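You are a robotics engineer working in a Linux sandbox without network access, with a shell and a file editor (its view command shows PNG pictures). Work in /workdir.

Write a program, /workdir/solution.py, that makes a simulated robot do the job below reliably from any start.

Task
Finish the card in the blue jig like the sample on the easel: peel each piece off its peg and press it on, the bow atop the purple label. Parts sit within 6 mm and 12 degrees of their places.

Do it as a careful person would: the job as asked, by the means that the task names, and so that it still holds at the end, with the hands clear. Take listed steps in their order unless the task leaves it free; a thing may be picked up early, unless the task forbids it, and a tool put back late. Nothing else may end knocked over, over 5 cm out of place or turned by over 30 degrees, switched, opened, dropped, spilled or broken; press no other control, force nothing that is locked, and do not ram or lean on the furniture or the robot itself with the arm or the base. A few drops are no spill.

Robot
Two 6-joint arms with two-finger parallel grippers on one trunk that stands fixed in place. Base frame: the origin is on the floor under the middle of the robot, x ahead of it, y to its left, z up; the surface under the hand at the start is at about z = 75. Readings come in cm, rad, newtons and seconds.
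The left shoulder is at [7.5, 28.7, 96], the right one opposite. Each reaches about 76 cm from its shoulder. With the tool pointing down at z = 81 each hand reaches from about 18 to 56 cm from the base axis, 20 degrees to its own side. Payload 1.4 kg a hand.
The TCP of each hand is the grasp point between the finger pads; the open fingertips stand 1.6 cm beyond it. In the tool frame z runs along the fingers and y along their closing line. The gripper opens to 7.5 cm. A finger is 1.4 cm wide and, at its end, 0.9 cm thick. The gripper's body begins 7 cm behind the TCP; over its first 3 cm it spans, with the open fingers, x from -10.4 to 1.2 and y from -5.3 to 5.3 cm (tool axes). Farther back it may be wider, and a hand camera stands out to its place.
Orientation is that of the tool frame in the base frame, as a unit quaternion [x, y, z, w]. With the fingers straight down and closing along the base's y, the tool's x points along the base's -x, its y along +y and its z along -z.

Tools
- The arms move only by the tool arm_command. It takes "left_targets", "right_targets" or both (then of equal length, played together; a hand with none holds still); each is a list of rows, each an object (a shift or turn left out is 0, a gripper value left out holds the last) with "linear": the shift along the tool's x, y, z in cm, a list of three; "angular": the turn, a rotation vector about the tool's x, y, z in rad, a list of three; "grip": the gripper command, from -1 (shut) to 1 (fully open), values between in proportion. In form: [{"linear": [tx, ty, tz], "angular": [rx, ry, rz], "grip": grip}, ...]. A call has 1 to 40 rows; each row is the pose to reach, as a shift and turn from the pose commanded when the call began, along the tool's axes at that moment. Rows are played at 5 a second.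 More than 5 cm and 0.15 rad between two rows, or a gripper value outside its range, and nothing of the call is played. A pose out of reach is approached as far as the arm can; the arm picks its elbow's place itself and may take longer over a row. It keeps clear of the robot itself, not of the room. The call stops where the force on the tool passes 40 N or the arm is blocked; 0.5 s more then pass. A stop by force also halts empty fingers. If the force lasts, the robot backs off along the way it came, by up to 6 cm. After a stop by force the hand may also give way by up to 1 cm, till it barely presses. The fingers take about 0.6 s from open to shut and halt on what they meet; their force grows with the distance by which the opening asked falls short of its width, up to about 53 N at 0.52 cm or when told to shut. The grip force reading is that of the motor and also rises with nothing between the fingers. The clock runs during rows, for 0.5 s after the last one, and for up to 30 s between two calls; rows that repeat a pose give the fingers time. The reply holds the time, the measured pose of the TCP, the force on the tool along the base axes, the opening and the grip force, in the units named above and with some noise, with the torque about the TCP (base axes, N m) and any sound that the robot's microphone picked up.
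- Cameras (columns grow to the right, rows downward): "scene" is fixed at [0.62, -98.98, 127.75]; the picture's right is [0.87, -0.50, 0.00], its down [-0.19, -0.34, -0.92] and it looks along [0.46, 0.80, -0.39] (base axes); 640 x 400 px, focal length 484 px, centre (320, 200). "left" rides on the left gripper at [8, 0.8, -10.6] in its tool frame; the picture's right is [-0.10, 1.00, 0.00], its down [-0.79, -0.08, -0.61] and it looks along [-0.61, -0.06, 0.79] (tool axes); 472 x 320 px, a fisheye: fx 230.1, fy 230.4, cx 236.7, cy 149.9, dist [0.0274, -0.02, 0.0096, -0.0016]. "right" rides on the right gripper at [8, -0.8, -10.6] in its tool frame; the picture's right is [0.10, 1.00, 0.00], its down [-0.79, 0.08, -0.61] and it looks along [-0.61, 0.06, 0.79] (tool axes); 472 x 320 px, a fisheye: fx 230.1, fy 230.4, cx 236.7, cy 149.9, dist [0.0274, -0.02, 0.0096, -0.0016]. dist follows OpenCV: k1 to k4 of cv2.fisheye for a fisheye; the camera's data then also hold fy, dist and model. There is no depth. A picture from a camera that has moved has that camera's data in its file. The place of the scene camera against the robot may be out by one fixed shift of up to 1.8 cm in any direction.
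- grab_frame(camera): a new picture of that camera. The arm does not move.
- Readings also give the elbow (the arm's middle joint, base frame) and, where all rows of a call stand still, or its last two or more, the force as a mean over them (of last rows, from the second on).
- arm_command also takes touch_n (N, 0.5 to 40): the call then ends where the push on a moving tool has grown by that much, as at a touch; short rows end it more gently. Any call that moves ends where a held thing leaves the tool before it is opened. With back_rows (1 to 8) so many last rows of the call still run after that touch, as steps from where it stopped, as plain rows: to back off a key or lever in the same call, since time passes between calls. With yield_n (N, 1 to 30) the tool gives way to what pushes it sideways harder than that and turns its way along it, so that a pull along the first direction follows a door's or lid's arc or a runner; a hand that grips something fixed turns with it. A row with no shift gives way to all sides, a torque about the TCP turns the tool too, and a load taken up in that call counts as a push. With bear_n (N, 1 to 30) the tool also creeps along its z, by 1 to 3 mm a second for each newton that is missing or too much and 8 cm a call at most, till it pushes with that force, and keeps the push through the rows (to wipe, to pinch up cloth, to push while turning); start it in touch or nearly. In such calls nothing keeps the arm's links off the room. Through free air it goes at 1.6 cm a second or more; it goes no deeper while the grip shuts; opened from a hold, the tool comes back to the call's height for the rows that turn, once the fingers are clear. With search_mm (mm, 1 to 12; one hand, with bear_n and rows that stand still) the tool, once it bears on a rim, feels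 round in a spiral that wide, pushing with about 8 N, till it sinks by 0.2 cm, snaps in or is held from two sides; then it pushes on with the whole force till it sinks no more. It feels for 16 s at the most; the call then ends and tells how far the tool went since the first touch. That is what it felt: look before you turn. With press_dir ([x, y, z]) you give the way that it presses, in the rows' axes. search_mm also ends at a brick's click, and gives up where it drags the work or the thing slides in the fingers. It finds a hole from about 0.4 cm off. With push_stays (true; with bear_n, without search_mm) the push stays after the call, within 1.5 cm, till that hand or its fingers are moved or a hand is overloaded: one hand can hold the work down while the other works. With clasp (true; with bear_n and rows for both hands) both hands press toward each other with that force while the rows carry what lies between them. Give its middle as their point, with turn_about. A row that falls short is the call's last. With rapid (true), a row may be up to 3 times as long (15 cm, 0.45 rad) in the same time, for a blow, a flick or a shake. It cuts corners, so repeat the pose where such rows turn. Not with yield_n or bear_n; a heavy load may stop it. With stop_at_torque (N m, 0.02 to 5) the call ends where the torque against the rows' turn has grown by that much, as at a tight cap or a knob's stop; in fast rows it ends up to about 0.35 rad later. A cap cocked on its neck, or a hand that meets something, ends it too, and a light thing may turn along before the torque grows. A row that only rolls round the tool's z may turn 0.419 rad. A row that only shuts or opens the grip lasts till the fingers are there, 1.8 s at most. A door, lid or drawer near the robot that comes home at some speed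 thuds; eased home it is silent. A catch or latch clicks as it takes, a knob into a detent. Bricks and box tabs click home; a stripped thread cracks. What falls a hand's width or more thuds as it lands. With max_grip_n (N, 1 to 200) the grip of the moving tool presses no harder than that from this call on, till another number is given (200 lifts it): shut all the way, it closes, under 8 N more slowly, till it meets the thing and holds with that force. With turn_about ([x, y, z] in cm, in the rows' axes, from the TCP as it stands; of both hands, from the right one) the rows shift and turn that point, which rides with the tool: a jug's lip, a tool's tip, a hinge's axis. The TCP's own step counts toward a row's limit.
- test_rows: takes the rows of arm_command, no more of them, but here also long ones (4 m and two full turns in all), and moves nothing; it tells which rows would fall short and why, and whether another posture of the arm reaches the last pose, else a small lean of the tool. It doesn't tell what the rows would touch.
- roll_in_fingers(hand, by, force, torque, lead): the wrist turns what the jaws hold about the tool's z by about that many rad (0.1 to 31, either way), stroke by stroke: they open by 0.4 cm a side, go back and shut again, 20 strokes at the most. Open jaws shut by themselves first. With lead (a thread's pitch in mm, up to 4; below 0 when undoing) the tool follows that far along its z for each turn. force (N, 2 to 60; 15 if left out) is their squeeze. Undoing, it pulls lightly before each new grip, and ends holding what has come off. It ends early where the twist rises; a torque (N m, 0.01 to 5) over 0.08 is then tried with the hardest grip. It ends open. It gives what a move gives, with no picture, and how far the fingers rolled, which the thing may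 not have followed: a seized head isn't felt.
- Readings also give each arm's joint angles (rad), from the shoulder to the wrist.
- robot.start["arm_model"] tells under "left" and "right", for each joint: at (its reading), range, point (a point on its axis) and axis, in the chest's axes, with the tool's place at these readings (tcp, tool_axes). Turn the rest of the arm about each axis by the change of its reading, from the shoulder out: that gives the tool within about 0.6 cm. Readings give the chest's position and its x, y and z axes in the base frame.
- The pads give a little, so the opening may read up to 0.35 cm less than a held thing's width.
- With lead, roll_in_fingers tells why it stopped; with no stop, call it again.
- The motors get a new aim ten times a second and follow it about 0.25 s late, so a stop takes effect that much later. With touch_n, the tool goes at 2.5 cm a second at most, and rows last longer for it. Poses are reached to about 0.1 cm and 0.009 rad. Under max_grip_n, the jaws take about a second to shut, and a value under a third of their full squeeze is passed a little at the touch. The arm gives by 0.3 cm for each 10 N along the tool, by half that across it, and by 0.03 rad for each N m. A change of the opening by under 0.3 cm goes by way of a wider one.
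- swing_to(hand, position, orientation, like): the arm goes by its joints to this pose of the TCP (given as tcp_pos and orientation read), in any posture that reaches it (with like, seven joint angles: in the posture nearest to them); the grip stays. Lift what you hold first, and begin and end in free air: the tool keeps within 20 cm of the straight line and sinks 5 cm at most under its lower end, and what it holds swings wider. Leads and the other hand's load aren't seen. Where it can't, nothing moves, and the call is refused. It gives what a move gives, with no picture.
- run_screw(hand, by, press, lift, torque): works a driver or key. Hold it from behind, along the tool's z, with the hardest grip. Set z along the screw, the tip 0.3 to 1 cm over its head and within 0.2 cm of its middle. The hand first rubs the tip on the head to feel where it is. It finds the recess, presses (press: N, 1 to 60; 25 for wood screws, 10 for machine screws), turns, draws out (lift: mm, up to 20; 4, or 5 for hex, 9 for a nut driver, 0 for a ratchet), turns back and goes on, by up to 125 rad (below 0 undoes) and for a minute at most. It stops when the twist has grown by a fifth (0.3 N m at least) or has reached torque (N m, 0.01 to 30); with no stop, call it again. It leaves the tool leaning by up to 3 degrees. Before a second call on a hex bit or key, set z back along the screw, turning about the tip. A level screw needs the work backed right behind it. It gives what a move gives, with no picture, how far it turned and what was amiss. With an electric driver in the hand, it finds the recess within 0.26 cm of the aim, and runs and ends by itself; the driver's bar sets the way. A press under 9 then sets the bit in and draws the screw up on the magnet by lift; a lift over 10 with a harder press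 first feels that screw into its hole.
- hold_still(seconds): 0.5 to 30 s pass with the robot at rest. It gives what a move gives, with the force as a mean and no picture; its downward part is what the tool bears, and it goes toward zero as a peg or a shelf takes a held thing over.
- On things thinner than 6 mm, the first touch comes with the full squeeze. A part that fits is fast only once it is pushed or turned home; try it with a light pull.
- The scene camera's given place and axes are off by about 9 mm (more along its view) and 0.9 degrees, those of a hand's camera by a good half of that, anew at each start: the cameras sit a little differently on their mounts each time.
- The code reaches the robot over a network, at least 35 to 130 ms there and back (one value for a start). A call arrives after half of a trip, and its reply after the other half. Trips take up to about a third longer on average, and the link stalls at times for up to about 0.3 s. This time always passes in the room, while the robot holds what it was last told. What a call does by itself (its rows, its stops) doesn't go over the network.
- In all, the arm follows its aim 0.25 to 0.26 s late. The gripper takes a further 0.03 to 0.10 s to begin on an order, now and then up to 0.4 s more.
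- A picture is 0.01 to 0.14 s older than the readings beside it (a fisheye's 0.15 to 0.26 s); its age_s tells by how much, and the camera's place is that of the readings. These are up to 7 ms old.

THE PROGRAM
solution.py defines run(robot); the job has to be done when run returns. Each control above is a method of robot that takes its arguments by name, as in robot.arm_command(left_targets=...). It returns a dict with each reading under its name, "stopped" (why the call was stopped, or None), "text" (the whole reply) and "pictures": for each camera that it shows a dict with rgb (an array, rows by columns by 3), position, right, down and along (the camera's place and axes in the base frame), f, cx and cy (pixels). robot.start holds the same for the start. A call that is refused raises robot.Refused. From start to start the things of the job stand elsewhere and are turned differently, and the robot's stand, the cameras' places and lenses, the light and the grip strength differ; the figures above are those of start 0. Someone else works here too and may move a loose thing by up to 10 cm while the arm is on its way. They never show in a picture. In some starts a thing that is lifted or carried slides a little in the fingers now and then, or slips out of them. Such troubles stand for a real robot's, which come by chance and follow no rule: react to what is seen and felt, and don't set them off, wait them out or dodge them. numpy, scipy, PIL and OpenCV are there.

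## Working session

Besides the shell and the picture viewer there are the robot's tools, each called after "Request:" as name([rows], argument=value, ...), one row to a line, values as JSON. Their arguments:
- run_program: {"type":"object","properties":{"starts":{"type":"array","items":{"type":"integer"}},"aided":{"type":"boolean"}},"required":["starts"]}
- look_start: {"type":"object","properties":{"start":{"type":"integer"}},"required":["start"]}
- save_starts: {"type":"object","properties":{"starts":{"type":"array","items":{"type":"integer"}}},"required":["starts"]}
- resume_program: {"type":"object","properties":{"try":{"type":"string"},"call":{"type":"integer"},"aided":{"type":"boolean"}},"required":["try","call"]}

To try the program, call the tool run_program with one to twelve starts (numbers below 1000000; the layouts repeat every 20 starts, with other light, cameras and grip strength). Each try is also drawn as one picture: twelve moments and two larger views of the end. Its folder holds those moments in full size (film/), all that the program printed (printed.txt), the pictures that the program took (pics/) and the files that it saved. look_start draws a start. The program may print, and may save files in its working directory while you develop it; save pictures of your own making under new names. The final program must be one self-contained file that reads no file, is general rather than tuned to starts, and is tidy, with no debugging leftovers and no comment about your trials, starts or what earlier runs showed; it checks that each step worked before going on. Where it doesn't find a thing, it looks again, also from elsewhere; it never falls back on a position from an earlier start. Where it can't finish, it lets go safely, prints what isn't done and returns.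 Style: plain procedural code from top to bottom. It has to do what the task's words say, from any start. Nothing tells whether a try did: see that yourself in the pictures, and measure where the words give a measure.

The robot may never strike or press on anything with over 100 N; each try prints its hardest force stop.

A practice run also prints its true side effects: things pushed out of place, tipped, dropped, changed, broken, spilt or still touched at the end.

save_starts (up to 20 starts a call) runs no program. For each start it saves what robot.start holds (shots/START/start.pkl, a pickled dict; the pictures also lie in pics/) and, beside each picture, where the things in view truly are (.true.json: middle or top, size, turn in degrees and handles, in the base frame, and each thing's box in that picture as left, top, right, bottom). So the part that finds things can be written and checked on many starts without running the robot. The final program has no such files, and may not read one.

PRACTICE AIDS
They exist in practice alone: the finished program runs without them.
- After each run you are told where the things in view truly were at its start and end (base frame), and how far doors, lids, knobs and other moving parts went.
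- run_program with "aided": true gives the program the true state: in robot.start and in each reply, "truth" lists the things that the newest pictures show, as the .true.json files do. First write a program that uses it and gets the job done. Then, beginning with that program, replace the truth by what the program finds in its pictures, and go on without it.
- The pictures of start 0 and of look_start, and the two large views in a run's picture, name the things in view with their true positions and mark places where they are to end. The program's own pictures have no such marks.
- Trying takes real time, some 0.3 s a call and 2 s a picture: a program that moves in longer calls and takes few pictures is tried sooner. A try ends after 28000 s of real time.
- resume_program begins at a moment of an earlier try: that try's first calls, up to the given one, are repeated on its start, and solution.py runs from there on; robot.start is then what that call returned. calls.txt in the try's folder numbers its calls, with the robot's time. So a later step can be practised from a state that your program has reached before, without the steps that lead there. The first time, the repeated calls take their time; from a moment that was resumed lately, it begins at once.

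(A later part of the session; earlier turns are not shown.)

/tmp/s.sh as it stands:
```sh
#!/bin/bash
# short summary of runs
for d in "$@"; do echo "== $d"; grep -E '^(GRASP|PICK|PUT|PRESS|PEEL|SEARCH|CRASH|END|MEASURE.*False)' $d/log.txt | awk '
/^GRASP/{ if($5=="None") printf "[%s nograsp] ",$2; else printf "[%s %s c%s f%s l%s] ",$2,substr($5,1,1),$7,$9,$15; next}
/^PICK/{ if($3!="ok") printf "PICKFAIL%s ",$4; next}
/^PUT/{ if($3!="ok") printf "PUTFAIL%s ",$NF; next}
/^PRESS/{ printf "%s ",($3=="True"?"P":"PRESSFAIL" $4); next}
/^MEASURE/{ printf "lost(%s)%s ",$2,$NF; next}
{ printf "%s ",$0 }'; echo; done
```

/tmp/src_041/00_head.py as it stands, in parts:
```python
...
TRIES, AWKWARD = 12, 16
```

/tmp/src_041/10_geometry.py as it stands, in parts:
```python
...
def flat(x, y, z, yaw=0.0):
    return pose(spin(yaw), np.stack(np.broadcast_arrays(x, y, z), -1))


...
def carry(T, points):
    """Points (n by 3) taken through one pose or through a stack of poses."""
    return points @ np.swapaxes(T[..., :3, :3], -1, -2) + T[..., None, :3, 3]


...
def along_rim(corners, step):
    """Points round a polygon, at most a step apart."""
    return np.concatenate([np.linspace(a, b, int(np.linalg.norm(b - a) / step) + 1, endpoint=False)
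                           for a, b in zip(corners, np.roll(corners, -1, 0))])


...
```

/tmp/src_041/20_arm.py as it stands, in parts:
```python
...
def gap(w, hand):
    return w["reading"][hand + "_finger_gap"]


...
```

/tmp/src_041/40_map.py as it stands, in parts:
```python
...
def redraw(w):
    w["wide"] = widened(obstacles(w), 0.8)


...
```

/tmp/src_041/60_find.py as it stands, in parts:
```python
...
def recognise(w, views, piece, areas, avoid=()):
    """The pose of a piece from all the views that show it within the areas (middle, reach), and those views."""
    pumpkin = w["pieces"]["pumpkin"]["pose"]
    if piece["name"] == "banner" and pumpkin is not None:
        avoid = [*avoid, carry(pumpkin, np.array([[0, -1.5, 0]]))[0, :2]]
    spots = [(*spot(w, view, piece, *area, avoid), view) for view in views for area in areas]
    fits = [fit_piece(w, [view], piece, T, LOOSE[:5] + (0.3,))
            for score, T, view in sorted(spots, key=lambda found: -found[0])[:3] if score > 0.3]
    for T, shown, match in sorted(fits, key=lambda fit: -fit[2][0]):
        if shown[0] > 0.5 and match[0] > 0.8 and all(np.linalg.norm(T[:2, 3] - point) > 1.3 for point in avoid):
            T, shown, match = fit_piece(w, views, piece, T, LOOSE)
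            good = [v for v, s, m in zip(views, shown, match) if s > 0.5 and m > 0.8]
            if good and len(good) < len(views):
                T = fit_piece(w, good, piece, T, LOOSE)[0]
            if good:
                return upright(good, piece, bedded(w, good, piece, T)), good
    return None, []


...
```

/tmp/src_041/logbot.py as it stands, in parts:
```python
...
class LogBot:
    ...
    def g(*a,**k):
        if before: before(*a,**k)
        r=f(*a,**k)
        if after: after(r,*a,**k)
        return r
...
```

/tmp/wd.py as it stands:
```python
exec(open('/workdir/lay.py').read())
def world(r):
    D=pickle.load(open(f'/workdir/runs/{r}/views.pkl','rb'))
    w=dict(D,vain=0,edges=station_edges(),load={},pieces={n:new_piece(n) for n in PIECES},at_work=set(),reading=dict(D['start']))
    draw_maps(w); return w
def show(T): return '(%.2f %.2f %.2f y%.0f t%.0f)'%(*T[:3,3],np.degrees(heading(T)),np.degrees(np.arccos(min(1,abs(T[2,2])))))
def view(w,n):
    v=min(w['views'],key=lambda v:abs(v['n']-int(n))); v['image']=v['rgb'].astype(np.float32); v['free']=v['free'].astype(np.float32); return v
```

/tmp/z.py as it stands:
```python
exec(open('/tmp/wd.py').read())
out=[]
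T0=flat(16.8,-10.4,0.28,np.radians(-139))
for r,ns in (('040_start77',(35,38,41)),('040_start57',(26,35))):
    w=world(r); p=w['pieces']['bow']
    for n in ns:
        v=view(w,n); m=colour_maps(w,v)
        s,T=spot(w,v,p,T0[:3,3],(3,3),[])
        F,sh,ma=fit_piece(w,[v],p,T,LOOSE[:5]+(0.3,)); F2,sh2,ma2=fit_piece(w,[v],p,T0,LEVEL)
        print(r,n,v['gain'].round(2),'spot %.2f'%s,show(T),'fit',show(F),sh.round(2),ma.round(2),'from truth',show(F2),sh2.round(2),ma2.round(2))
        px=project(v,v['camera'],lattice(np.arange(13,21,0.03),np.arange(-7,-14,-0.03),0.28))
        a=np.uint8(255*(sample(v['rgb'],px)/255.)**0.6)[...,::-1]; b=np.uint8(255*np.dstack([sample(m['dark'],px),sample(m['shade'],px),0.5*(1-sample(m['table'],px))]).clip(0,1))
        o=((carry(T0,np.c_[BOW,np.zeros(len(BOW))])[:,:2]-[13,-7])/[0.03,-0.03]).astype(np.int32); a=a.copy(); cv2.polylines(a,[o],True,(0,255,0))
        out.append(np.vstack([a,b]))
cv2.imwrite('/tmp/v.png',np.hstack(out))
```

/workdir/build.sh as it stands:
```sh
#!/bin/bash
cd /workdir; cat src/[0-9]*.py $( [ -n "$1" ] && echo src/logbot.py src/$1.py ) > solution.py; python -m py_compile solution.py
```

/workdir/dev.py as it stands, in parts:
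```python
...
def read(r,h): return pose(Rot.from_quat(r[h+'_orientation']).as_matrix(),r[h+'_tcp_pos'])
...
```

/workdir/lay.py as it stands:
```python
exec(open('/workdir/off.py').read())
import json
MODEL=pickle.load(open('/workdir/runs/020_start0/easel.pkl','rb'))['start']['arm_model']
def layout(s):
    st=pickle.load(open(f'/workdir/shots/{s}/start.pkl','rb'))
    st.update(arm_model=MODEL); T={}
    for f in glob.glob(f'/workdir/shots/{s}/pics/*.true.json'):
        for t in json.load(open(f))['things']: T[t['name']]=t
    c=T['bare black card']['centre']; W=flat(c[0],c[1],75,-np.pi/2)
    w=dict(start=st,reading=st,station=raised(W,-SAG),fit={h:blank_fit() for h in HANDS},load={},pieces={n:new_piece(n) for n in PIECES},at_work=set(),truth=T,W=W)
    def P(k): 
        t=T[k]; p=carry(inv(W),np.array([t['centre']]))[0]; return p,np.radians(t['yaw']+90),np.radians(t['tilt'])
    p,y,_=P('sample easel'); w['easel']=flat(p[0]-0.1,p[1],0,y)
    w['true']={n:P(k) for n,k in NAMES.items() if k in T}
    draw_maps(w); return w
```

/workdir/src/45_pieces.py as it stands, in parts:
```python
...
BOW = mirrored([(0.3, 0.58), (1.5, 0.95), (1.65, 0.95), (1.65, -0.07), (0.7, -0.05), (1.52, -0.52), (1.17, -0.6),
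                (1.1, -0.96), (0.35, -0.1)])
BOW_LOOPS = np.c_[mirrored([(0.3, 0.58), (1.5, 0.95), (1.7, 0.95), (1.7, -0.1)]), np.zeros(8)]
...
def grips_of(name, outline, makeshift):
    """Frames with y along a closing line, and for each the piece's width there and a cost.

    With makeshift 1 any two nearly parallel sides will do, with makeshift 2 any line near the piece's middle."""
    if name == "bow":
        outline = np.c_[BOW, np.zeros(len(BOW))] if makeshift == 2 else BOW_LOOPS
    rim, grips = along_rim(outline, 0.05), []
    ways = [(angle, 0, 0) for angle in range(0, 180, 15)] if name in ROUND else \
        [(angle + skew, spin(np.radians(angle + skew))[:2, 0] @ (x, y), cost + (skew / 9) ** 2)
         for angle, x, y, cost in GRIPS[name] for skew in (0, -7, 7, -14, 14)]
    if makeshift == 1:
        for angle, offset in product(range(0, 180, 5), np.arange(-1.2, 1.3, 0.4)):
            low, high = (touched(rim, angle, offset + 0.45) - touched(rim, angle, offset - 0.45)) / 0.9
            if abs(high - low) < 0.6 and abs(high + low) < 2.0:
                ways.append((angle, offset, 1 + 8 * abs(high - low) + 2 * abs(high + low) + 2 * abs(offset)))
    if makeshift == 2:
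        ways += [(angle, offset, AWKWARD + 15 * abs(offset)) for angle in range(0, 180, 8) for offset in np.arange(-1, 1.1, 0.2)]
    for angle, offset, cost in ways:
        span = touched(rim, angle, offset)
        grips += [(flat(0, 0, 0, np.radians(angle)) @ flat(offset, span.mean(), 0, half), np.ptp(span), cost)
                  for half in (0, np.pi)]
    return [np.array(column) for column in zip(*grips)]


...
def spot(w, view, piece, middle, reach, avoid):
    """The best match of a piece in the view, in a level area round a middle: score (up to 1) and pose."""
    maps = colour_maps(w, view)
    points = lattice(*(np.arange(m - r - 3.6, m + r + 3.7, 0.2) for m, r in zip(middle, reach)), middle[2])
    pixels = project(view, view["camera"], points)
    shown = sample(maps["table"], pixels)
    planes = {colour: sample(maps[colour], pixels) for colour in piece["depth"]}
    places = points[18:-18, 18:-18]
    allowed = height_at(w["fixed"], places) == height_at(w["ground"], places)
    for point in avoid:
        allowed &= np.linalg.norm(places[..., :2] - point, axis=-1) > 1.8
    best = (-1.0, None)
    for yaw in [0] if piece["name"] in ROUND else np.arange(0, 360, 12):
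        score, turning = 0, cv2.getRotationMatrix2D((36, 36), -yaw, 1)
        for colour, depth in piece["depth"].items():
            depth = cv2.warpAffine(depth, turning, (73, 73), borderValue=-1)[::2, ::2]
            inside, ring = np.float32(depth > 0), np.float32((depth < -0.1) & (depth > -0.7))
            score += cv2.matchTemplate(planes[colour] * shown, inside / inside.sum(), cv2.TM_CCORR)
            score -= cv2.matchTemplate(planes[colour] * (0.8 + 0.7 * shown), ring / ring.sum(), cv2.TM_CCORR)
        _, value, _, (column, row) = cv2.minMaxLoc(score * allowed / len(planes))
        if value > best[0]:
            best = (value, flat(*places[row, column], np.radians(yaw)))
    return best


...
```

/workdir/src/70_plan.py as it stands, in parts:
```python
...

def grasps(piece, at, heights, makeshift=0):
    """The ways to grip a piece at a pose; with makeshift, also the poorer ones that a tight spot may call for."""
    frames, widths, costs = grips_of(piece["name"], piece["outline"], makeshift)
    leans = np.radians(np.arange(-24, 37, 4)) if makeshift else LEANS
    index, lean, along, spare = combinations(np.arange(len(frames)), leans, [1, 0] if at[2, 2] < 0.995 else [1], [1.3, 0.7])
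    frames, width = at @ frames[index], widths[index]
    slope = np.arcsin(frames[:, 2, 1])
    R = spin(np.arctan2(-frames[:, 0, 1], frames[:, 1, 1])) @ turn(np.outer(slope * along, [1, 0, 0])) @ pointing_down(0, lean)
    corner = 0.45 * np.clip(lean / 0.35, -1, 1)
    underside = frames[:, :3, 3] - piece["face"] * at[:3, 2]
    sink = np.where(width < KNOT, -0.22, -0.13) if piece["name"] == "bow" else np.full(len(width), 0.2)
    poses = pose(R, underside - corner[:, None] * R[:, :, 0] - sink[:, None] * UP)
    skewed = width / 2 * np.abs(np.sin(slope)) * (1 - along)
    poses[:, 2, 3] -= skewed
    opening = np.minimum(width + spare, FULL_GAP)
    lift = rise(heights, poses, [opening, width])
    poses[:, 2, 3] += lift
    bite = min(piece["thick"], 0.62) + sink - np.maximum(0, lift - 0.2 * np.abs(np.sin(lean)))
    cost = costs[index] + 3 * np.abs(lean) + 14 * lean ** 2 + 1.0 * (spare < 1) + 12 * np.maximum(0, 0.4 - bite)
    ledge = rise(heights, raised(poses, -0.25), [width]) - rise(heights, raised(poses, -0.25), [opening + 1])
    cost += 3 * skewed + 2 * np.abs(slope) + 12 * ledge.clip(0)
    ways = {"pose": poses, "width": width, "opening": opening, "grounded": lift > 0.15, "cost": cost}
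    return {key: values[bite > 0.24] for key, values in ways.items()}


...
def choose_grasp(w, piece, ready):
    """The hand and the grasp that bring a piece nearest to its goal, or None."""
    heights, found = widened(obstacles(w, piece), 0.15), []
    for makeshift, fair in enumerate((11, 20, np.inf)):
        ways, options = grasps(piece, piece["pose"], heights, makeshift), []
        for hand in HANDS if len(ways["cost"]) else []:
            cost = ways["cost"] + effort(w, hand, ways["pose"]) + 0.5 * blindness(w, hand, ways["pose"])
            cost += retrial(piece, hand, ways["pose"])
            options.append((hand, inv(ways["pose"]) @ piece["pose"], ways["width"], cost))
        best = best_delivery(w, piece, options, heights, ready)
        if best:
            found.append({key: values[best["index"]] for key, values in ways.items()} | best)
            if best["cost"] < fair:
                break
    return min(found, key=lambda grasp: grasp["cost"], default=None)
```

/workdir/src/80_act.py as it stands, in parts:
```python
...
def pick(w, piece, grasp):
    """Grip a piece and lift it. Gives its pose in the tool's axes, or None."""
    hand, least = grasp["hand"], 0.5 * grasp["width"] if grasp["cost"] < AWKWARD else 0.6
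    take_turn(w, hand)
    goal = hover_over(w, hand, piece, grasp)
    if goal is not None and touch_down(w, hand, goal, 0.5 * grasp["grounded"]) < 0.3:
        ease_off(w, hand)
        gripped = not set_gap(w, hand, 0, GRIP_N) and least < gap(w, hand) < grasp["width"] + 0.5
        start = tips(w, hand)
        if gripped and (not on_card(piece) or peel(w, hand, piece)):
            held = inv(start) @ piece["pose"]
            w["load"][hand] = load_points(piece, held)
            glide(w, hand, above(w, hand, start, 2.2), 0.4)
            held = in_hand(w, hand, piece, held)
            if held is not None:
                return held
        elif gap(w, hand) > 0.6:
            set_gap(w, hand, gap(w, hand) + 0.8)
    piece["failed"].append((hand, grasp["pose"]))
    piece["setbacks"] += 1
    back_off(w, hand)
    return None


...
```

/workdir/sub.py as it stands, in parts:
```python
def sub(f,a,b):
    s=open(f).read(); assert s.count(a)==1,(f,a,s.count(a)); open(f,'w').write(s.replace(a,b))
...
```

View /tmp/v.png

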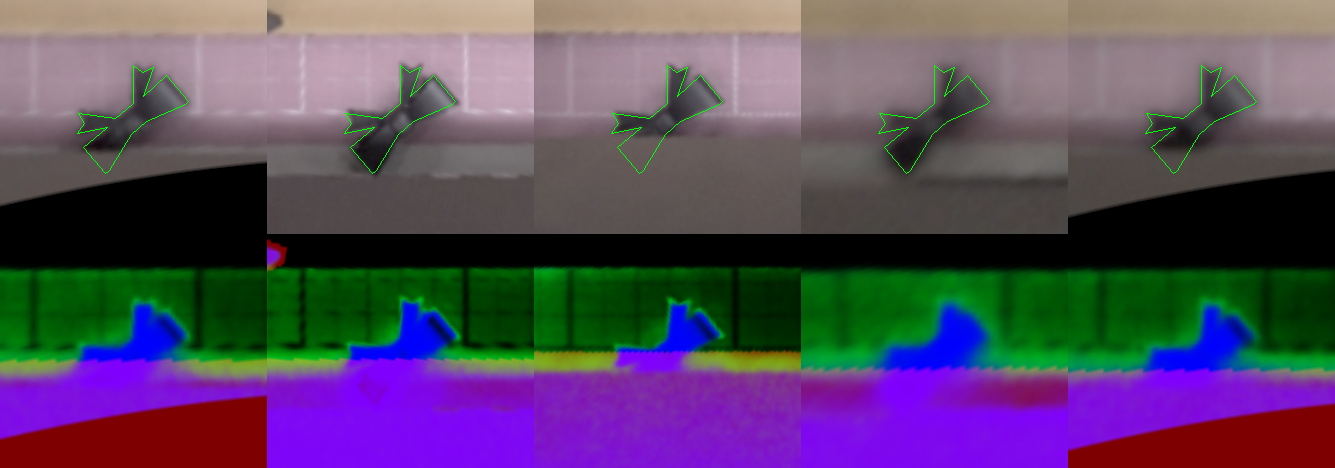

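```bash
cd /workdir; cat > /tmp/p.py <<'EOF'
from sub import *
sub('src/60_find.py','if score > 0.3]','if score > 0.2]')
sub('src/45_pieces.py','''    """Frames with y along a closing line, and for each the piece's width there and a cost.

    With makeshift 1 any two nearly parallel sides will do, with makeshift 2 any line near the piece's middle."""
    if name == "bow":
        outline = np.c_[BOW, np.zeros(len(BOW))] if makeshift == 2 else BOW_LOOPS
    rim, grips = along_rim(outline, 0.05), []
''','''    """Frames with y along a closing line, and for each the piece's width there and a cost.

    With makeshift, any two nearly parallel sides will do."""
    rim, grips = along_rim(BOW_LOOPS if name == "bow" else outline, 0.05), []
''')
sub('src/45_pieces.py','    if makeshift == 1:\n','    if makeshift:\n')
sub('src/45_pieces.py','''    if makeshift == 2:
        ways += [(angle, offset, AWKWARD + 15 * abs(offset)) for angle in range(0, 180, 8) for offset in np.arange(-1, 1.1, 0.2)]
''','')
sub('src/70_plan.py','def grasps(piece, at, heights, makeshift=0):','def grasps(piece, at, heights, makeshift=False):')
sub('src/70_plan.py','''    for makeshift, fair in enumerate((11, 20, np.inf)):
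''','''    for makeshift in (False, True):
''')
sub('src/70_plan.py','if best["cost"] < fair:','if best["cost"] < 11:')
sub('src/80_act.py','''    hand, least = grasp["hand"], 0.5 * grasp["width"] if grasp["cost"] < AWKWARD else 0.6
''','''    hand = grasp["hand"]
''')
sub('src/80_act.py','and least < gap(w, hand) < grasp["width"] + 0.5','and 0.5 * grasp["width"] < gap(w, hand) < grasp["width"] + 0.5')
EOF
PYTHONPATH=. python /tmp/p.py && ./build.sh && time python /tmp/reg.py bow,bat,label
```

```text
[(('bat', 'WRONG'), 9), (('bat', 'none'), 50), (('bat', 'ok'), 105), (('bow', 'WRONG'), 30), (('bow', 'none'), 45), (('bow', 'ok'), 89), (('label', 'none'), 106), (('label', 'ok'), 58)]
('033_start17', 19, 'bow', 'WRONG', '(-7.63 9.90 0.28 y81 t0)')
('034_start1', 23, 'bow', 'WRONG', '(8.34 -4.29 0.28 y-176 t0)')
('034_start4', 31, 'bow', 'WRONG', '(16.82 7.52 0.88 y173 t0)')
('034_start5', 17, 'bow', 'WRONG', '(-5.73 20.68 0.28 y136 t0)')
('034_start5', 20, 'bow', 'WRONG', '(-0.97 25.49 0.28 y50 t0)')
('034_start5', 33, 'bow', 'WRONG', '(12.30 9.69 0.28 y-64 t0)')
('034_start6', 16, 'bow', 'WRONG', '(6.95 -9.55 0.67 y140 t3)')
('034_start6', 19, 'bow', 'WRONG', '(6.92 -9.46 0.74 y138 t5)')
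('035_start10', 22, 'bat', 'WRONG', '(23.90 8.92 1.07 y-147 t3)')
('035_start11', 19, 'bow', 'WRONG', '(-7.23 -4.13 0.28 y-91 t0)')
('035_start13', 16, 'bow', 'WRONG', '(-8.67 21.59 0.28 y78 t0)')
('035_start13', 16, 'bat', 'WRONG', '(33.18 5.26 0.88 y143 t15)')
('035_start13', 27, 'bow', 'WRONG', '(6.88 9.07 0.76 y131 t3)')
('035_start13', 27, 'bat', 'WRONG', '(4.76 -6.03 1.20 y56 t0)')
('035_start13', 34, 'bow', 'WRONG', '(8.72 0.55 0.74 y175 t15)')
('035_start14', 22, 'bow', 'WRONG', '(24.24 -9.14 0.80 y-131 t17)')
('035_start7', 28, 'bow', 'WRONG', '(21.62 7.99 1.00 y-11 t10)')
('035_start7', 34, 'bow', 'WRONG', '(21.69 8.06 0.91 y-20 t4)')
('036_start17', 19, 'bow', 'WRONG', '(-7.55 9.95 0.28 y82 t0)')
('036_start17', 26, 'bat', 'WRONG', '(4.83 5.81 1.20 y146 t0)')
('037_start16', 19, 'bow', 'WRONG', '(-7.78 6.59 1.08 y159 t12)')
('037_start16', 29, 'bat', 'WRONG', '(44.63 -7.69 0.40 y89 t0)')
('037_start16', 32, 'bat', 'WRONG', '(8.62 -4.65 0.83 y-21 t12)')
('037_start18', 16, 'bat', 'WRONG', '(3.98 5.88 1.20 y130 t0)')
('037_start2', 34, 'bow', 'WRONG', '(8.03 5.58 0.64 y14 t14)')
('038_start1', 23, 'bow', 'WRONG', '(8.75 -4.08 0.82 y176 t17)')
('038_start13', 16, 'bow', 'WRONG', '(-7.32 18.27 0.28 y167 t0)')
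('038_start13', 16, 'bat', 'WRONG', '(33.39 5.27 0.75 y144 t15)')
('038_start13', 28, 'bow', 'WRONG', '(6.92 9.07 0.79 y131 t6)')
('038_start13', 28, 'bat', 'WRONG', '(4.78 -6.01 1.20 y55 t0)')
('038_start13', 35, 'bow', 'WRONG', '(8.46 0.31 0.28 y176 t0)')
('038_start17', 19, 'bow', 'WRONG', '(-7.43 9.99 0.28 y80 t0)')
('038_start17', 29, 'bow', 'WRONG', '(-4.74 -8.52 1.08 y179 t0)')
('038_start17', 44, 'bow', 'WRONG', '(7.65 0.65 0.74 y99 t16)')
('038_start17', 54, 'bow', 'WRONG', '(14.20 11.65 0.28 y-138 t0)')
('038_start17', 57, 'bow', 'WRONG', '(7.80 -0.11 0.67 y-139 t7)')
('038_start31', 19, 'bow', 'WRONG', '(-7.27 -4.04 0.28 y-92 t0)')
('038_start5', 19, 'bow', 'WRONG', '(-1.21 25.35 0.28 y52 t0)')
('038_start5', 32, 'bow', 'WRONG', '(12.34 9.58 0.28 y-62 t0)')
real	1m46.979s
user	3m19.307s
sys	0m5.381s
```

```bash
cd /workdir; sed -i 's/if score > 0.2\]/if score > 0.3]/' src/60_find.py; ./build.sh; python /tmp/reg.py bow,bat | cut -c1-200; sed -i 's/(0.8 + 0.7 \* shown)/(0.3 + 1.2 * shown)/' src/45_pieces.py; ./build.sh;  python /tmp/reg.py bow,bat | cut -c1-200; python /tmp/z.py
```

```text
[(('bat', 'WRONG'), 1), (('bat', 'none'), 76), (('bat', 'ok'), 87), (('bow', 'WRONG'), 9), (('bow', 'none'), 78), (('bow', 'ok'), 77)]
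('034_start5', 17, 'bow', 'WRONG', '(-5.73 20.68 0.28 y136 t0)')
('034_start5', 20, 'bow', 'WRONG', '(-0.97 25.49 0.28 y50 t0)')
('034_start5', 33, 'bow', 'WRONG', '(12.30 9.69 0.28 y-64 t0)')
('035_start14', 22, 'bow', 'WRONG', '(24.24 -9.14 0.80 y-131 t17)')
('035_start7', 28, 'bow', 'WRONG', '(21.62 7.99 1.00 y-11 t10)')
('035_start7', 34, 'bow', 'WRONG', '(21.69 8.06 0.91 y-20 t4)')
('037_start16', 29, 'bat', 'WRONG', '(44.63 -7.69 0.40 y89 t0)')
('038_start17', 57, 'bow', 'WRONG', '(7.80 -0.11 0.67 y-139 t7)')
('038_start5', 19, 'bow', 'WRONG', '(-1.21 25.35 0.28 y52 t0)')
('038_start5', 32, 'bow', 'WRONG', '(12.34 9.58 0.28 y-62 t0)')
[(('bat', 'WRONG'), 1), (('bat', 'none'), 76), (('bat', 'ok'), 87), (('bow', 'WRONG'), 7), (('bow', 'none'), 73), (('bow', 'ok'), 84)]
('034_start5', 17, 'bow', 'WRONG', '(-5.73 20.68 0.28 y136 t0)')
('034_start5', 20, 'bow', 'WRONG', '(-0.97 25.49 0.28 y50 t0)')
('035_start14', 22, 'bow', 'WRONG', '(24.24 -9.14 0.80 y-131 t17)')
('035_start7', 28, 'bow', 'WRONG', '(21.62 7.99 1.00 y-11 t10)')
('037_start16', 29, 'bat', 'WRONG', '(44.63 -7.69 0.40 y89 t0)')
('038_start13', 16, 'bow', 'WRONG', '(-7.32 18.30 0.28 y172 t0)')
('038_start5', 19, 'bow', 'WRONG', '(-1.21 25.35 0.28 y52 t0)')
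('038_start5', 32, 'bow', 'WRONG', '(48.67 15.37 0.28 y-45 t0)')
040_start77 35 [0.81 0.79 0.86] spot 0.40 (16.60 -10.20 0.28 y-156 t0) fit (16.71 -10.34 0.28 y-146 t3) [0.66] [0.91] from truth (16.75 -10.36 0.28 y-143 t0) [0.63] [0.9]
040_start77 38 [0.94 0.93 1.01] spot 0.41 (16.80 -10.20 0.28 y-144 t0) fit (16.79 -10.34 0.23 y-142 t1) [0.63] [0.91] from truth (16.79 -10.33 0.28 y-142 t0) [0.61] [0.9]
040_start77 41 [0.72 0.7  0.77] spot 0.33 (16.80 -10.20 0.28 y-144 t0) fit (16.77 -10.36 0.23 y-140 t8) [0.47] [0.93] from truth (16.77 -10.36 0.28 y-141 t0) [0.47] [0.92]
040_start57 26 [0.69 0.69 0.72] spot 0.43 (16.80 -10.40 0.28 y-156 t0) fit (16.75 -10.35 0.27 y-151 t5) [0.79] [0.83] from truth (16.85 -10.34 0.28 y-144 t0) [0.75] [0.84]
040_start57 35 [0.65 0.65 0.69] spot 0.43 (16.60 -10.40 0.28 y-156 t0) fit (16.69 -10.40 0.28 y-148 t3) [0.78] [0.85] from truth (16.76 -10.41 0.28 y-143 t0) [0.73] [0.86]
```

```bash
cd /workdir; ./build.sh dev; rm -rf /tmp/src_048; cp -r src /tmp/src_048
```

```text
(no output)
```

Request:
run_program(starts=[59,50,56,58,45,97], aided=true)

```text
start 59: the program ran to its end; ended at 1136 s after 553 calls; force stops 0; side effects: none; picture: runs/048_start59/film.png
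truly, at the start (base frame, cm): moon sticker middle [23.6, 5.7, 76.0], turned 154.0 degrees; round label sticker middle [17.2, -23.2, 75.2], turned -118.0 degrees; pumpkin sticker middle [39.7, -16.6, 75.2], turned -171.0 degrees; bat sticker middle [17.0, -11.9, 75.6], turned -177.0 degrees; banner sticker middle [34.8, -10.7, 75.7], turned -99.0 degrees; ribbon bow middle [35.2, 3.6, 76.0], turned -62.0 degrees; bare black card middle [26.5, 11.0, 75.7], turned -90.0 degrees; glue stick cap middle [45.0, 9.5, 82.8], turned 90.0 degrees; glue stick middle [45.0, 9.5, 79.0], turned 90.0 degrees; punch lever middle [52.8, -8.5, 80.4], turned to -0.0 degrees (shut 0.0, open 17.0); circle punch middle [53.0, -8.5, 77.3], turned 90.0 degrees; sample easel middle [36.8, 26.8, 82.5], turned -94.0 degrees; tablet middle [56.5, -37.4, 75.8], turned 90.0 degrees; burnisher middle [63.0, -22.1, 75.2], turned 90.0 degrees; purple card strip middle [57.0, 0.5, 75.0], turned 93.0 degrees; button dish middle [65.5, -11.0, 76.2], turned 90.0 degrees
truly, at the end (base frame, cm): moon sticker middle [29.8, 10.6, 76.0], turned 174.0 degrees; round label sticker middle [29.4, 10.4, 76.4], turned -89.0 degrees; pumpkin sticker middle [23.3, 13.6, 76.0], turned -89.0 degrees; bat sticker middle [24.7, 8.9, 76.0], turned -92.0 degrees; banner sticker middle [21.7, 8.9, 76.0], turned -89.0 degrees; ribbon bow middle [30.3, 10.5, 77.0], turned -93.0 degrees; sample easel middle [36.8, 26.8, 82.5], turned -94.0 degrees; tablet middle [56.5, -37.4, 75.8], turned 90.0 degrees; glue stick cap middle [45.0, 9.5, 82.8], turned 90.0 degrees; tablet power key middle [53.0, -23.7, 75.8], slid to -0.0 (shut 0.0, open 0.2); bare black card middle [26.5, 11.0, 75.7], turned -90.0 degrees; glue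 stick middle [45.0, 9.5, 79.0], turned 90.0 degrees; press crank middle [71.0, 30.9, 88.2], turned to 0.0 degrees (shut 0.0, open 1440.0); punch lever middle [52.8, -8.5, 80.4], turned to -0.0 degrees (shut 0.0, open 17.0); bare acrylic block middle [59.9, -57.1, 75.9], turned 130.0 degrees; circle punch middle [53.0, -8.5, 77.3], turned 90.0 degrees
truly, parts that move: punch lever turns from 0 (shut) to 17 (open) degrees: -0 at the start, -0 to -0 on the way, -0 at the end; press crank turns from 0 (shut) to 1440 (open) degrees: 0 at the start, 0 to 0 on the way, 0 at the end; steel roller turns from -10 (shut) to 1100 (open) degrees: 0 at the start, 0 to 0 on the way, 0 at the end; tablet power key slides from 0 (shut) to 2 (open) mm: -0 at the start, -0 to -0 on the way, -0 at the end
All six pieces are pressed on in their places.

start 50: the program ran to its end; ended at 883 s after 419 calls; force stops 0; side effects: none; picture: runs/048_start50/film.png
truly, at the start (base frame, cm): moon sticker middle [38.5, 10.4, 76.0], turned -3.0 degrees; round label sticker middle [21.7, 2.6, 75.2], turned -123.0 degrees; pumpkin sticker middle [30.7, -14.1, 75.8], turned -136.0 degrees; bat sticker middle [38.6, -19.7, 75.2], turned -89.0 degrees; banner sticker middle [42.9, -1.3, 75.2], turned -150.0 degrees; ribbon bow middle [40.3, -7.6, 75.8], turned 131.0 degrees; bare black card middle [31.5, 16.0, 75.7], turned -90.0 degrees; sample easel middle [40.5, 32.8, 82.5], turned -109.0 degrees; glue stick cap middle [50.0, 14.5, 82.8], turned 90.0 degrees; glue stick middle [50.0, 14.5, 79.0], turned 90.0 degrees; punch lever middle [57.8, -3.5, 80.4], turned to -0.0 degrees (shut 0.0, open 17.0); circle punch middle [58.0, -3.5, 77.3], turned 90.0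 degrees; purple card strip middle [62.0, 5.5, 75.0], turned 93.0 degrees; tablet middle [61.5, -32.4, 75.8], turned 90.0 degrees; burnisher middle [68.0, -17.1, 75.2], turned 90.0 degrees; button dish middle [70.5, -6.0, 76.2], turned 90.0 degrees
truly, at the end (base frame, cm): moon sticker middle [34.7, 15.8, 76.0], turned -3.0 degrees; round label sticker middle [34.4, 15.5, 76.4], turned -91.0 degrees; pumpkin sticker middle [28.4, 18.7, 76.0], turned -90.0 degrees; bat sticker middle [29.6, 13.8, 76.0], turned -90.0 degrees; banner sticker middle [26.5, 14.0, 76.0], turned -92.0 degrees; ribbon bow middle [35.3, 15.3, 77.0], turned -93.0 degrees; sample easel middle [40.5, 32.8, 82.5], turned -109.0 degrees; bare black card middle [31.5, 16.0, 75.7], turned -90.0 degrees; glue stick cap middle [50.0, 14.5, 82.8], turned 90.0 degrees; glue stick middle [50.0, 14.5, 79.0], turned 90.0 degrees; tablet middle [61.5, -32.4, 75.8], turned 90.0 degrees; bare acrylic block middle [64.9, -52.1, 75.9], turned 130.0 degrees
truly, parts that move: punch lever turns from 0 (shut) to 17 (open) degrees: -0 at the start, -0 to -0 on the way, -0 at the end; press crank turns from 0 (shut) to 1440 (open) degrees: 0 at the start, 0 to 0 on the way, 0 at the end; tablet power key slides from 0 (shut) to 2 (open) mm: -0 at the start, -0 to -0 on the way, -0 at the end; steel roller turns from -10 (shut) to 1100 (open) degrees: 0 at the start, 0 to 0 on the way, 0 at the end
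All six pieces are pressed on in their places.

start 56: the program ran to its end; ended at 1157 s after 547 calls; force stops 0; side effects: none; picture: runs/048_start56/film.png
truly, at the start (base frame, cm): moon sticker middle [60.3, -7.5, 75.2], turned 83.0 degrees; round label sticker middle [42.5, 4.8, 75.8], turned -137.0 degrees; pumpkin sticker middle [53.1, 11.3, 76.0], turned -9.0 degrees; bat sticker middle [38.3, -19.8, 75.2], turned -6.0 degrees; banner sticker middle [53.8, -16.1, 75.8], turned -167.0 degrees; ribbon bow middle [35.6, -6.7, 75.4], turned 70.0 degrees; bare black card middle [46.5, 16.0, 75.7], turned -90.0 degrees; sample easel middle [44.7, 35.7, 82.5], turned -105.0 degrees; glue stick cap middle [65.0, 14.5, 82.8], turned 90.0 degrees; glue stick middle [65.0, 14.5, 79.0], turned 90.0 degrees
truly, at the end (base frame, cm): moon sticker middle [49.7, 15.8, 76.0], turned -125.0 degrees; round label sticker middle [49.4, 15.7, 76.4], turned -88.0 degrees; pumpkin sticker middle [43.4, 18.7, 76.0], turned -90.0 degrees; bat sticker middle [44.5, 14.0, 76.0], turned -91.0 degrees; banner sticker middle [41.7, 14.0, 76.0], turned -90.0 degrees; ribbon bow middle [50.4, 15.3, 77.0], turned -92.0 degrees; sample easel middle [44.7, 35.7, 82.5], turned -105.0 degrees; bare black card middle [46.5, 16.0, 75.7], turned -90.0 degrees; glue stick cap middle [65.0, 14.5, 82.8], turned 90.0 degrees
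truly, parts that move: punch lever turns from 0 (shut) to 17 (open) degrees: -0 at the start, -0 to -0 on the way, -0 at the end; press crank turns from 0 (shut) to 1440 (open) degrees: 0 at the start, 0 to 0 on the way, 0 at the end; tablet power key slides from 0 (shut) to 2 (open) mm: -0 at the start, -0 to -0 on the way, -0 at the end; steel roller turns from -10 (shut) to 1100 (open) degrees: 0 at the start, 0 to 0 on the way, 0 at the end
All six pieces are pressed on in their places.

start 58: the program ran to its end; ended at 1027 s after 496 calls; force stops 0; side effects: none; picture: runs/048_start58/film.png
truly, at the start (base frame, cm): moon sticker middle [48.4, -14.2, 75.2], turned 10.0 degrees; round label sticker middle [28.2, -17.4, 75.6], turned -51.0 degrees; pumpkin sticker middle [30.6, 10.3, 76.0], turned 29.0 degrees; bat sticker middle [46.9, 4.8, 75.2], turned -85.0 degrees; banner sticker middle [37.3, -19.4, 75.2], turned 0.0 degrees; ribbon bow middle [26.0, -7.9, 75.4], turned 135.0 degrees; bare black card middle [36.5, 16.0, 75.7], turned -90.0 degrees; sample easel middle [38.8, 32.8, 82.5], turned -91.0 degrees; glue stick cap middle [55.0, 14.5, 82.8], turned 90.0 degrees; glue stick middle [55.0, 14.5, 79.0], turned 90.0 degrees; punch lever middle [62.8, -3.5, 80.4], turned to -0.0 degrees (shut 0.0, open 17.0); circle punch middle [63.0, -3.5, 77.3], turned 90.0 degrees; purple card strip middle [67.0, 5.5, 75.0], turned 93.0 degrees
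truly, at the end (base frame, cm): moon sticker middle [39.7, 15.8, 76.0], turned 31.0 degrees; round label sticker middle [39.2, 15.5, 76.4], turned -90.0 degrees; pumpkin sticker middle [33.2, 18.7, 76.0], turned -90.0 degrees; bat sticker middle [34.6, 14.0, 76.0], turned -90.0 degrees; banner sticker middle [31.5, 13.9, 76.0], turned -90.0 degrees; ribbon bow middle [40.2, 15.4, 77.0], turned -93.0 degrees; sample easel middle [38.8, 32.8, 82.5], turned -91.0 degrees; bare black card middle [36.4, 16.1, 75.7], turned -90.0 degrees; glue stick cap middle [55.0, 14.5, 82.8], turned 90.0 degrees; glue stick middle [55.0, 14.5, 79.0], turned 90.0 degrees; tablet middle [66.5, -32.4, 75.8], turned 90.0 degrees
truly, parts that move: punch lever turns from 0 (shut) to 17 (open) degrees: -0 at the start, -0 to -0 on the way, -0 at the end; press crank turns from 0 (shut) to 1440 (open) degrees: 0 at the start, 0 to 0 on the way, 0 at the end; tablet power key slides from 0 (shut) to 2 (open) mm: -0 at the start, -0 to -0 on the way, -0 at the end; steel roller turns from -10 (shut) to 1100 (open) degrees: 0 at the start, 0 to 0 on the way, 0 at the end
All six pieces are pressed on in their places.

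start 45: the program ran to its end; ended at 967 s after 457 calls; force stops 0; side effects: none; picture: runs/048_start45/film.png
truly, at the start (base frame, cm): moon sticker middle [52.3, -9.3, 75.5], turned 25.0 degrees; round label sticker middle [42.3, -13.5, 75.8], turned -176.0 degrees; pumpkin sticker middle [54.7, -23.3, 75.2], turned 124.0 degrees; bat sticker middle [32.1, -21.6, 75.5], turned -97.0 degrees; banner sticker middle [41.8, 1.5, 76.0], turned -34.0 degrees; ribbon bow middle [44.3, -26.2, 76.0], turned 75.0 degrees; bare black card middle [41.5, 6.0, 75.7], turned -90.0 degrees; sample easel middle [51.3, 23.9, 82.5], turned -124.0 degrees; glue stick cap middle [60.0, 4.5, 82.8], turned 90.0 degrees; glue stick middle [60.0, 4.5, 79.0], turned 90.0 degrees
truly, at the end (base frame, cm): moon sticker middle [44.7, 5.8, 76.0], turned 65.0 degrees; round label sticker middle [44.4, 5.4, 76.4], turned -90.0 degrees; pumpkin sticker middle [38.4, 8.7, 76.0], turned -91.0 degrees; bat sticker middle [39.7, 4.2, 76.0], turned -92.0 degrees; banner sticker middle [36.7, 3.9, 76.0], turned -90.0 degrees; ribbon bow middle [45.0, 5.4, 77.0], turned -89.0 degrees; sample easel middle [51.3, 23.9, 82.5], turned -124.0 degrees; bare black card middle [41.5, 6.1, 75.7], turned -90.0 degrees; tablet power key middle [68.0, -28.6, 75.8], slid to -0.0 (shut 0.0, open 0.2)
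truly, parts that move: punch lever turns from 0 (shut) to 17 (open) degrees: -0 at the start, -0 to -0 on the way, -0 at the end; press crank turns from 0 (shut) to 1440 (open) degrees: 0 at the start, 0 to 0 on the way, 0 at the end; steel roller turns from -10 (shut) to 1100 (open) degrees: 0 at the start, 0 to 0 on the way, 0 at the end; tablet power key slides from 0 (shut) to 2 (open) mm: -0 at the start, -0 to -0 on the way, -0 at the end
All six pieces are pressed on in their places.

start 97: the program ran to its end; ended at 1041 s after 392 calls; force stops 0; side effects: none; picture: runs/048_start97/film.png
truly, at the start (base frame, cm): moon sticker middle [38.8, -12.0, 75.2], turned 23.0 degrees; round label sticker middle [17.4, -16.8, 75.6], turned -122.0 degrees; pumpkin sticker middle [24.3, 2.5, 75.6], turned -121.0 degrees; bat sticker middle [38.0, -3.4, 75.2], turned 40.0 degrees; banner sticker middle [36.0, -24.4, 75.2], turned -93.0 degrees; ribbon bow middle [16.1, -5.8, 75.4], turned 131.0 degrees; bare black card middle [26.5, 11.0, 75.7], turned -90.0 degrees; glue stick cap middle [45.0, 9.5, 82.8], turned 90.0 degrees; glue stick middle [45.0, 9.5, 79.0], turned 90.0 degrees; sample easel middle [25.0, 25.9, 82.5], turned -86.0 degrees; punch lever middle [52.8, -8.5, 80.4], turned to -0.0 degrees (shut 0.0, open 17.0); circle punch middle [53.0, -8.5, 77.3], turned 90.0 degrees; tablet middle [56.5, -37.4, 75.8], turned 90.0 degrees; purple card strip middle [57.0, 0.5, 75.0], turned 93.0 degrees; burnisher middle [63.0, -22.1, 75.2], turned 90.0 degrees; pick-up tool middle [68.5, -20.6, 75.9], turned -13.0 degrees
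truly, at the end (base frame, cm): moon sticker middle [29.9, 10.9, 76.0], turned -118.0 degrees; round label sticker middle [29.3, 10.4, 76.4], turned -91.0 degrees; pumpkin sticker middle [23.3, 13.7, 76.0], turned -90.0 degrees; bat sticker middle [24.5, 9.0, 76.0], turned -89.0 degrees; banner sticker middle [21.7, 9.1, 76.0], turned -90.0 degrees; ribbon bow middle [16.1, -5.8, 75.4], turned 131.0 degrees; sample easel middle [25.0, 25.9, 82.5], turned -86.0 degrees; tablet middle [56.5, -37.4, 75.8], turned 90.0 degrees; glue stick cap middle [45.0, 9.5, 82.8], turned 90.0 degrees; bare black card middle [26.5, 11.1, 75.7], turned -90.0 degrees; glue stick middle [45.0, 9.5, 79.0], turned 90.0 degrees; punch lever middle [52.8, -8.5, 80.4], turned to -0.0 degrees (shut 0.0, open 17.0); press crank middle [71.0, 30.9, 88.2], turned to 0.0 degrees (shut 0.0, open 1440.0); bare acrylic block middle [59.9, -57.1, 75.9], turned 130.0 degrees; circle punch middle [53.0, -8.5, 77.3], turned 90.0 degrees; burnisher middle [63.0, -22.1, 75.2], turned 90.0 degrees
truly, parts that move: punch lever turns from 0 (shut) to 17 (open) degrees: -0 at the start, -0 to -0 on the way, -0 at the end; steel roller turns from -10 (shut) to 1100 (open) degrees: 0 at the start, 0 to 0 on the way, 0 at the end; press crank turns from 0 (shut) to 1440 (open) degrees: 0 at the start, 0 to 0 on the way, 0 at the end; tablet power key slides from 0 (shut) to 2 (open) mm: -0 at the start, -0 to -0 on the way, -0 at the end
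Not done: bow
```

```bash
cd /workdir; /tmp/s.sh runs/048_*; ./build.sh; cat > /tmp/g.py <<'EOF'
exec(open('/tmp/wd.py').read())
w=world('048_start97'); p=w['pieces']['bow']
print(show(w['station']))
from multiprocessing import Pool
def one(a):
    x,y,yaw=a
    p['pose']=flat(x,y,0.28,np.radians(yaw)); 
    if carry(p['pose'],p['outline'])[:,1].max()>-7.9: return '   --    '
    redraw(w); g=choose_grasp(w,p,False)
    return '  none   ' if g is None else '%s%4.0f/%.1f '%(g['hand'][0],g['cost'],g['width'])
cv2.setNumThreads(1)
yaws=(-180,-150,-120,-90,-60,-30,0,90)
with Pool(2) as P:
  print(yaws)
  for x in (18.5,):
    for y in (-10.3,-9.9,-9.6,-9.3,-9.0):
        print(x,y,*P.map(one,[(x,y,a) for a in yaws]),flush=True)
EOF
time python /tmp/g.py
```

```text
== runs/048_start45
SEARCH ['bat', 'banner', 'pumpkin', 'moon', 'label', 'bow'] [banner l c0.8 f1 l0] PEEL True P [bat r c5.3 f1 l19] PUTFAIL#107 [bat l c3.2 f1 l0] P [pumpkin r c3.5 f1 l9] P [moon r c2.4 f1 l9] P [label r c2.2 f1 l0] P [bow r c5.9 f0 l0] [bow l c2.4 f1 l9] P P P P END calls 457 t 967.4 real 1072 
== runs/048_start50
SEARCH ['bat', 'banner', 'pumpkin', 'moon', 'label', 'bow'] [bat r c3.7 f1 l9] P [banner l c3.1 f1 l0] P [pumpkin l c3.7 f1 l0] P [moon l c0.5 f1 l0] PEEL True P [label l c0.7 f1 l0] P [bow r c5.0 f0 l0] [bow l c0.1 f1 l0] P P P P END calls 419 t 883.0 real 1024 
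== runs/048_start56
SEARCH ['bat', 'banner', 'pumpkin', 'moon', 'label', 'bow'] [bat r c5.7 f0 l0] [bat l c0.8 f1 l0] P [banner r c6.8 f0 l0] [banner l c0.8 f1 l0] P [pumpkin l c2.8 f1 l0] PEEL True P [moon r c12.1 f0 l29] [moon l c1.1 f1 l0] P [label l c0.7 f1 l0] P [bow r c5.0 f0 l0] [bow l c0.7 f1 l0] P P P P END calls 547 t 1156.8 real 1267 
== runs/048_start58
SEARCH ['bat', 'banner', 'pumpkin', 'moon', 'label', 'bow'] [bat l c2.3 f1 l9] P [pumpkin l c1.4 f1 l0] PEEL True P SEARCH ['label'] [banner r c5.7 f1 l9] P [moon r c5.0 f0 l0] [moon l c0.5 f1 l0] P SEARCH ['label'] [label r c5.7 f0 l0] [label l c0.5 f1 l0] P [bow l c3.7 f1 l19] [bow l c2.0 f1 l0] PEEL True P P P P END calls 496 t 1026.8 real 1185 
== runs/048_start59
SEARCH ['bat', 'banner', 'pumpkin', 'moon', 'label', 'bow'] [moon l c0.5 f1 l0] PEEL True P [bat l c9.8 f0 l-9] [bat l c0.7 f1 l0] P [banner r c7.3 f0 l0] [banner l c0.6 f1 l0] P [pumpkin r c4.0 f1 l0] P [label r c13.6 f0 l-11] PUTFAIL#342 [label r c14.1 f0 l3] [label l c0.7 f1 l0] P [bow r c6.9 f0 l9] [bow l c0.2 f1 l0] P P P P END calls 553 t 1135.5 real 1314 
== runs/048_start97
SEARCH ['bat', 'banner', 'pumpkin', 'moon', 'label', 'bow'] [bat r c1.7 f1 l0] P [banner r c1.0 f1 l0] P [pumpkin l c7.1 f1 l-15] P [moon r c1.5 f1 l0] P [label l c7.0 f1 l-11] P [bow nograsp] [bow nograsp] [bow nograsp] [bow nograsp] [bow nograsp] [bow nograsp] [bow nograsp] [bow nograsp] [bow nograsp] [bow nograsp] [bow nograsp] [bow nograsp] END calls 392 t 1040.7 real 1272 
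(26.40 11.00 74.56 y-90 t0)
(-180, -150, -120, -90, -60, -30, 0, 90)
18.5 -10.3   none      none      none    l  11/1.1  l  14/1.2    none      none    l  11/1.1 
18.5 -9.9   none      none    l  16/1.5  l  10/1.1  l  13/1.2    none      none    l  10/1.1 
18.5 -9.6   none      none    l  15/1.7     --        --       none    l   9/3.4  l  11/1.0 
18.5 -9.3   none       --        --        --        --        --     l   8/3.4     --    
18.5 -9.0   none       --        --        --        --        --     l   8/3.4     --    
real	2m19.849s
user	4m7.713s
sys	0m5.557s
```

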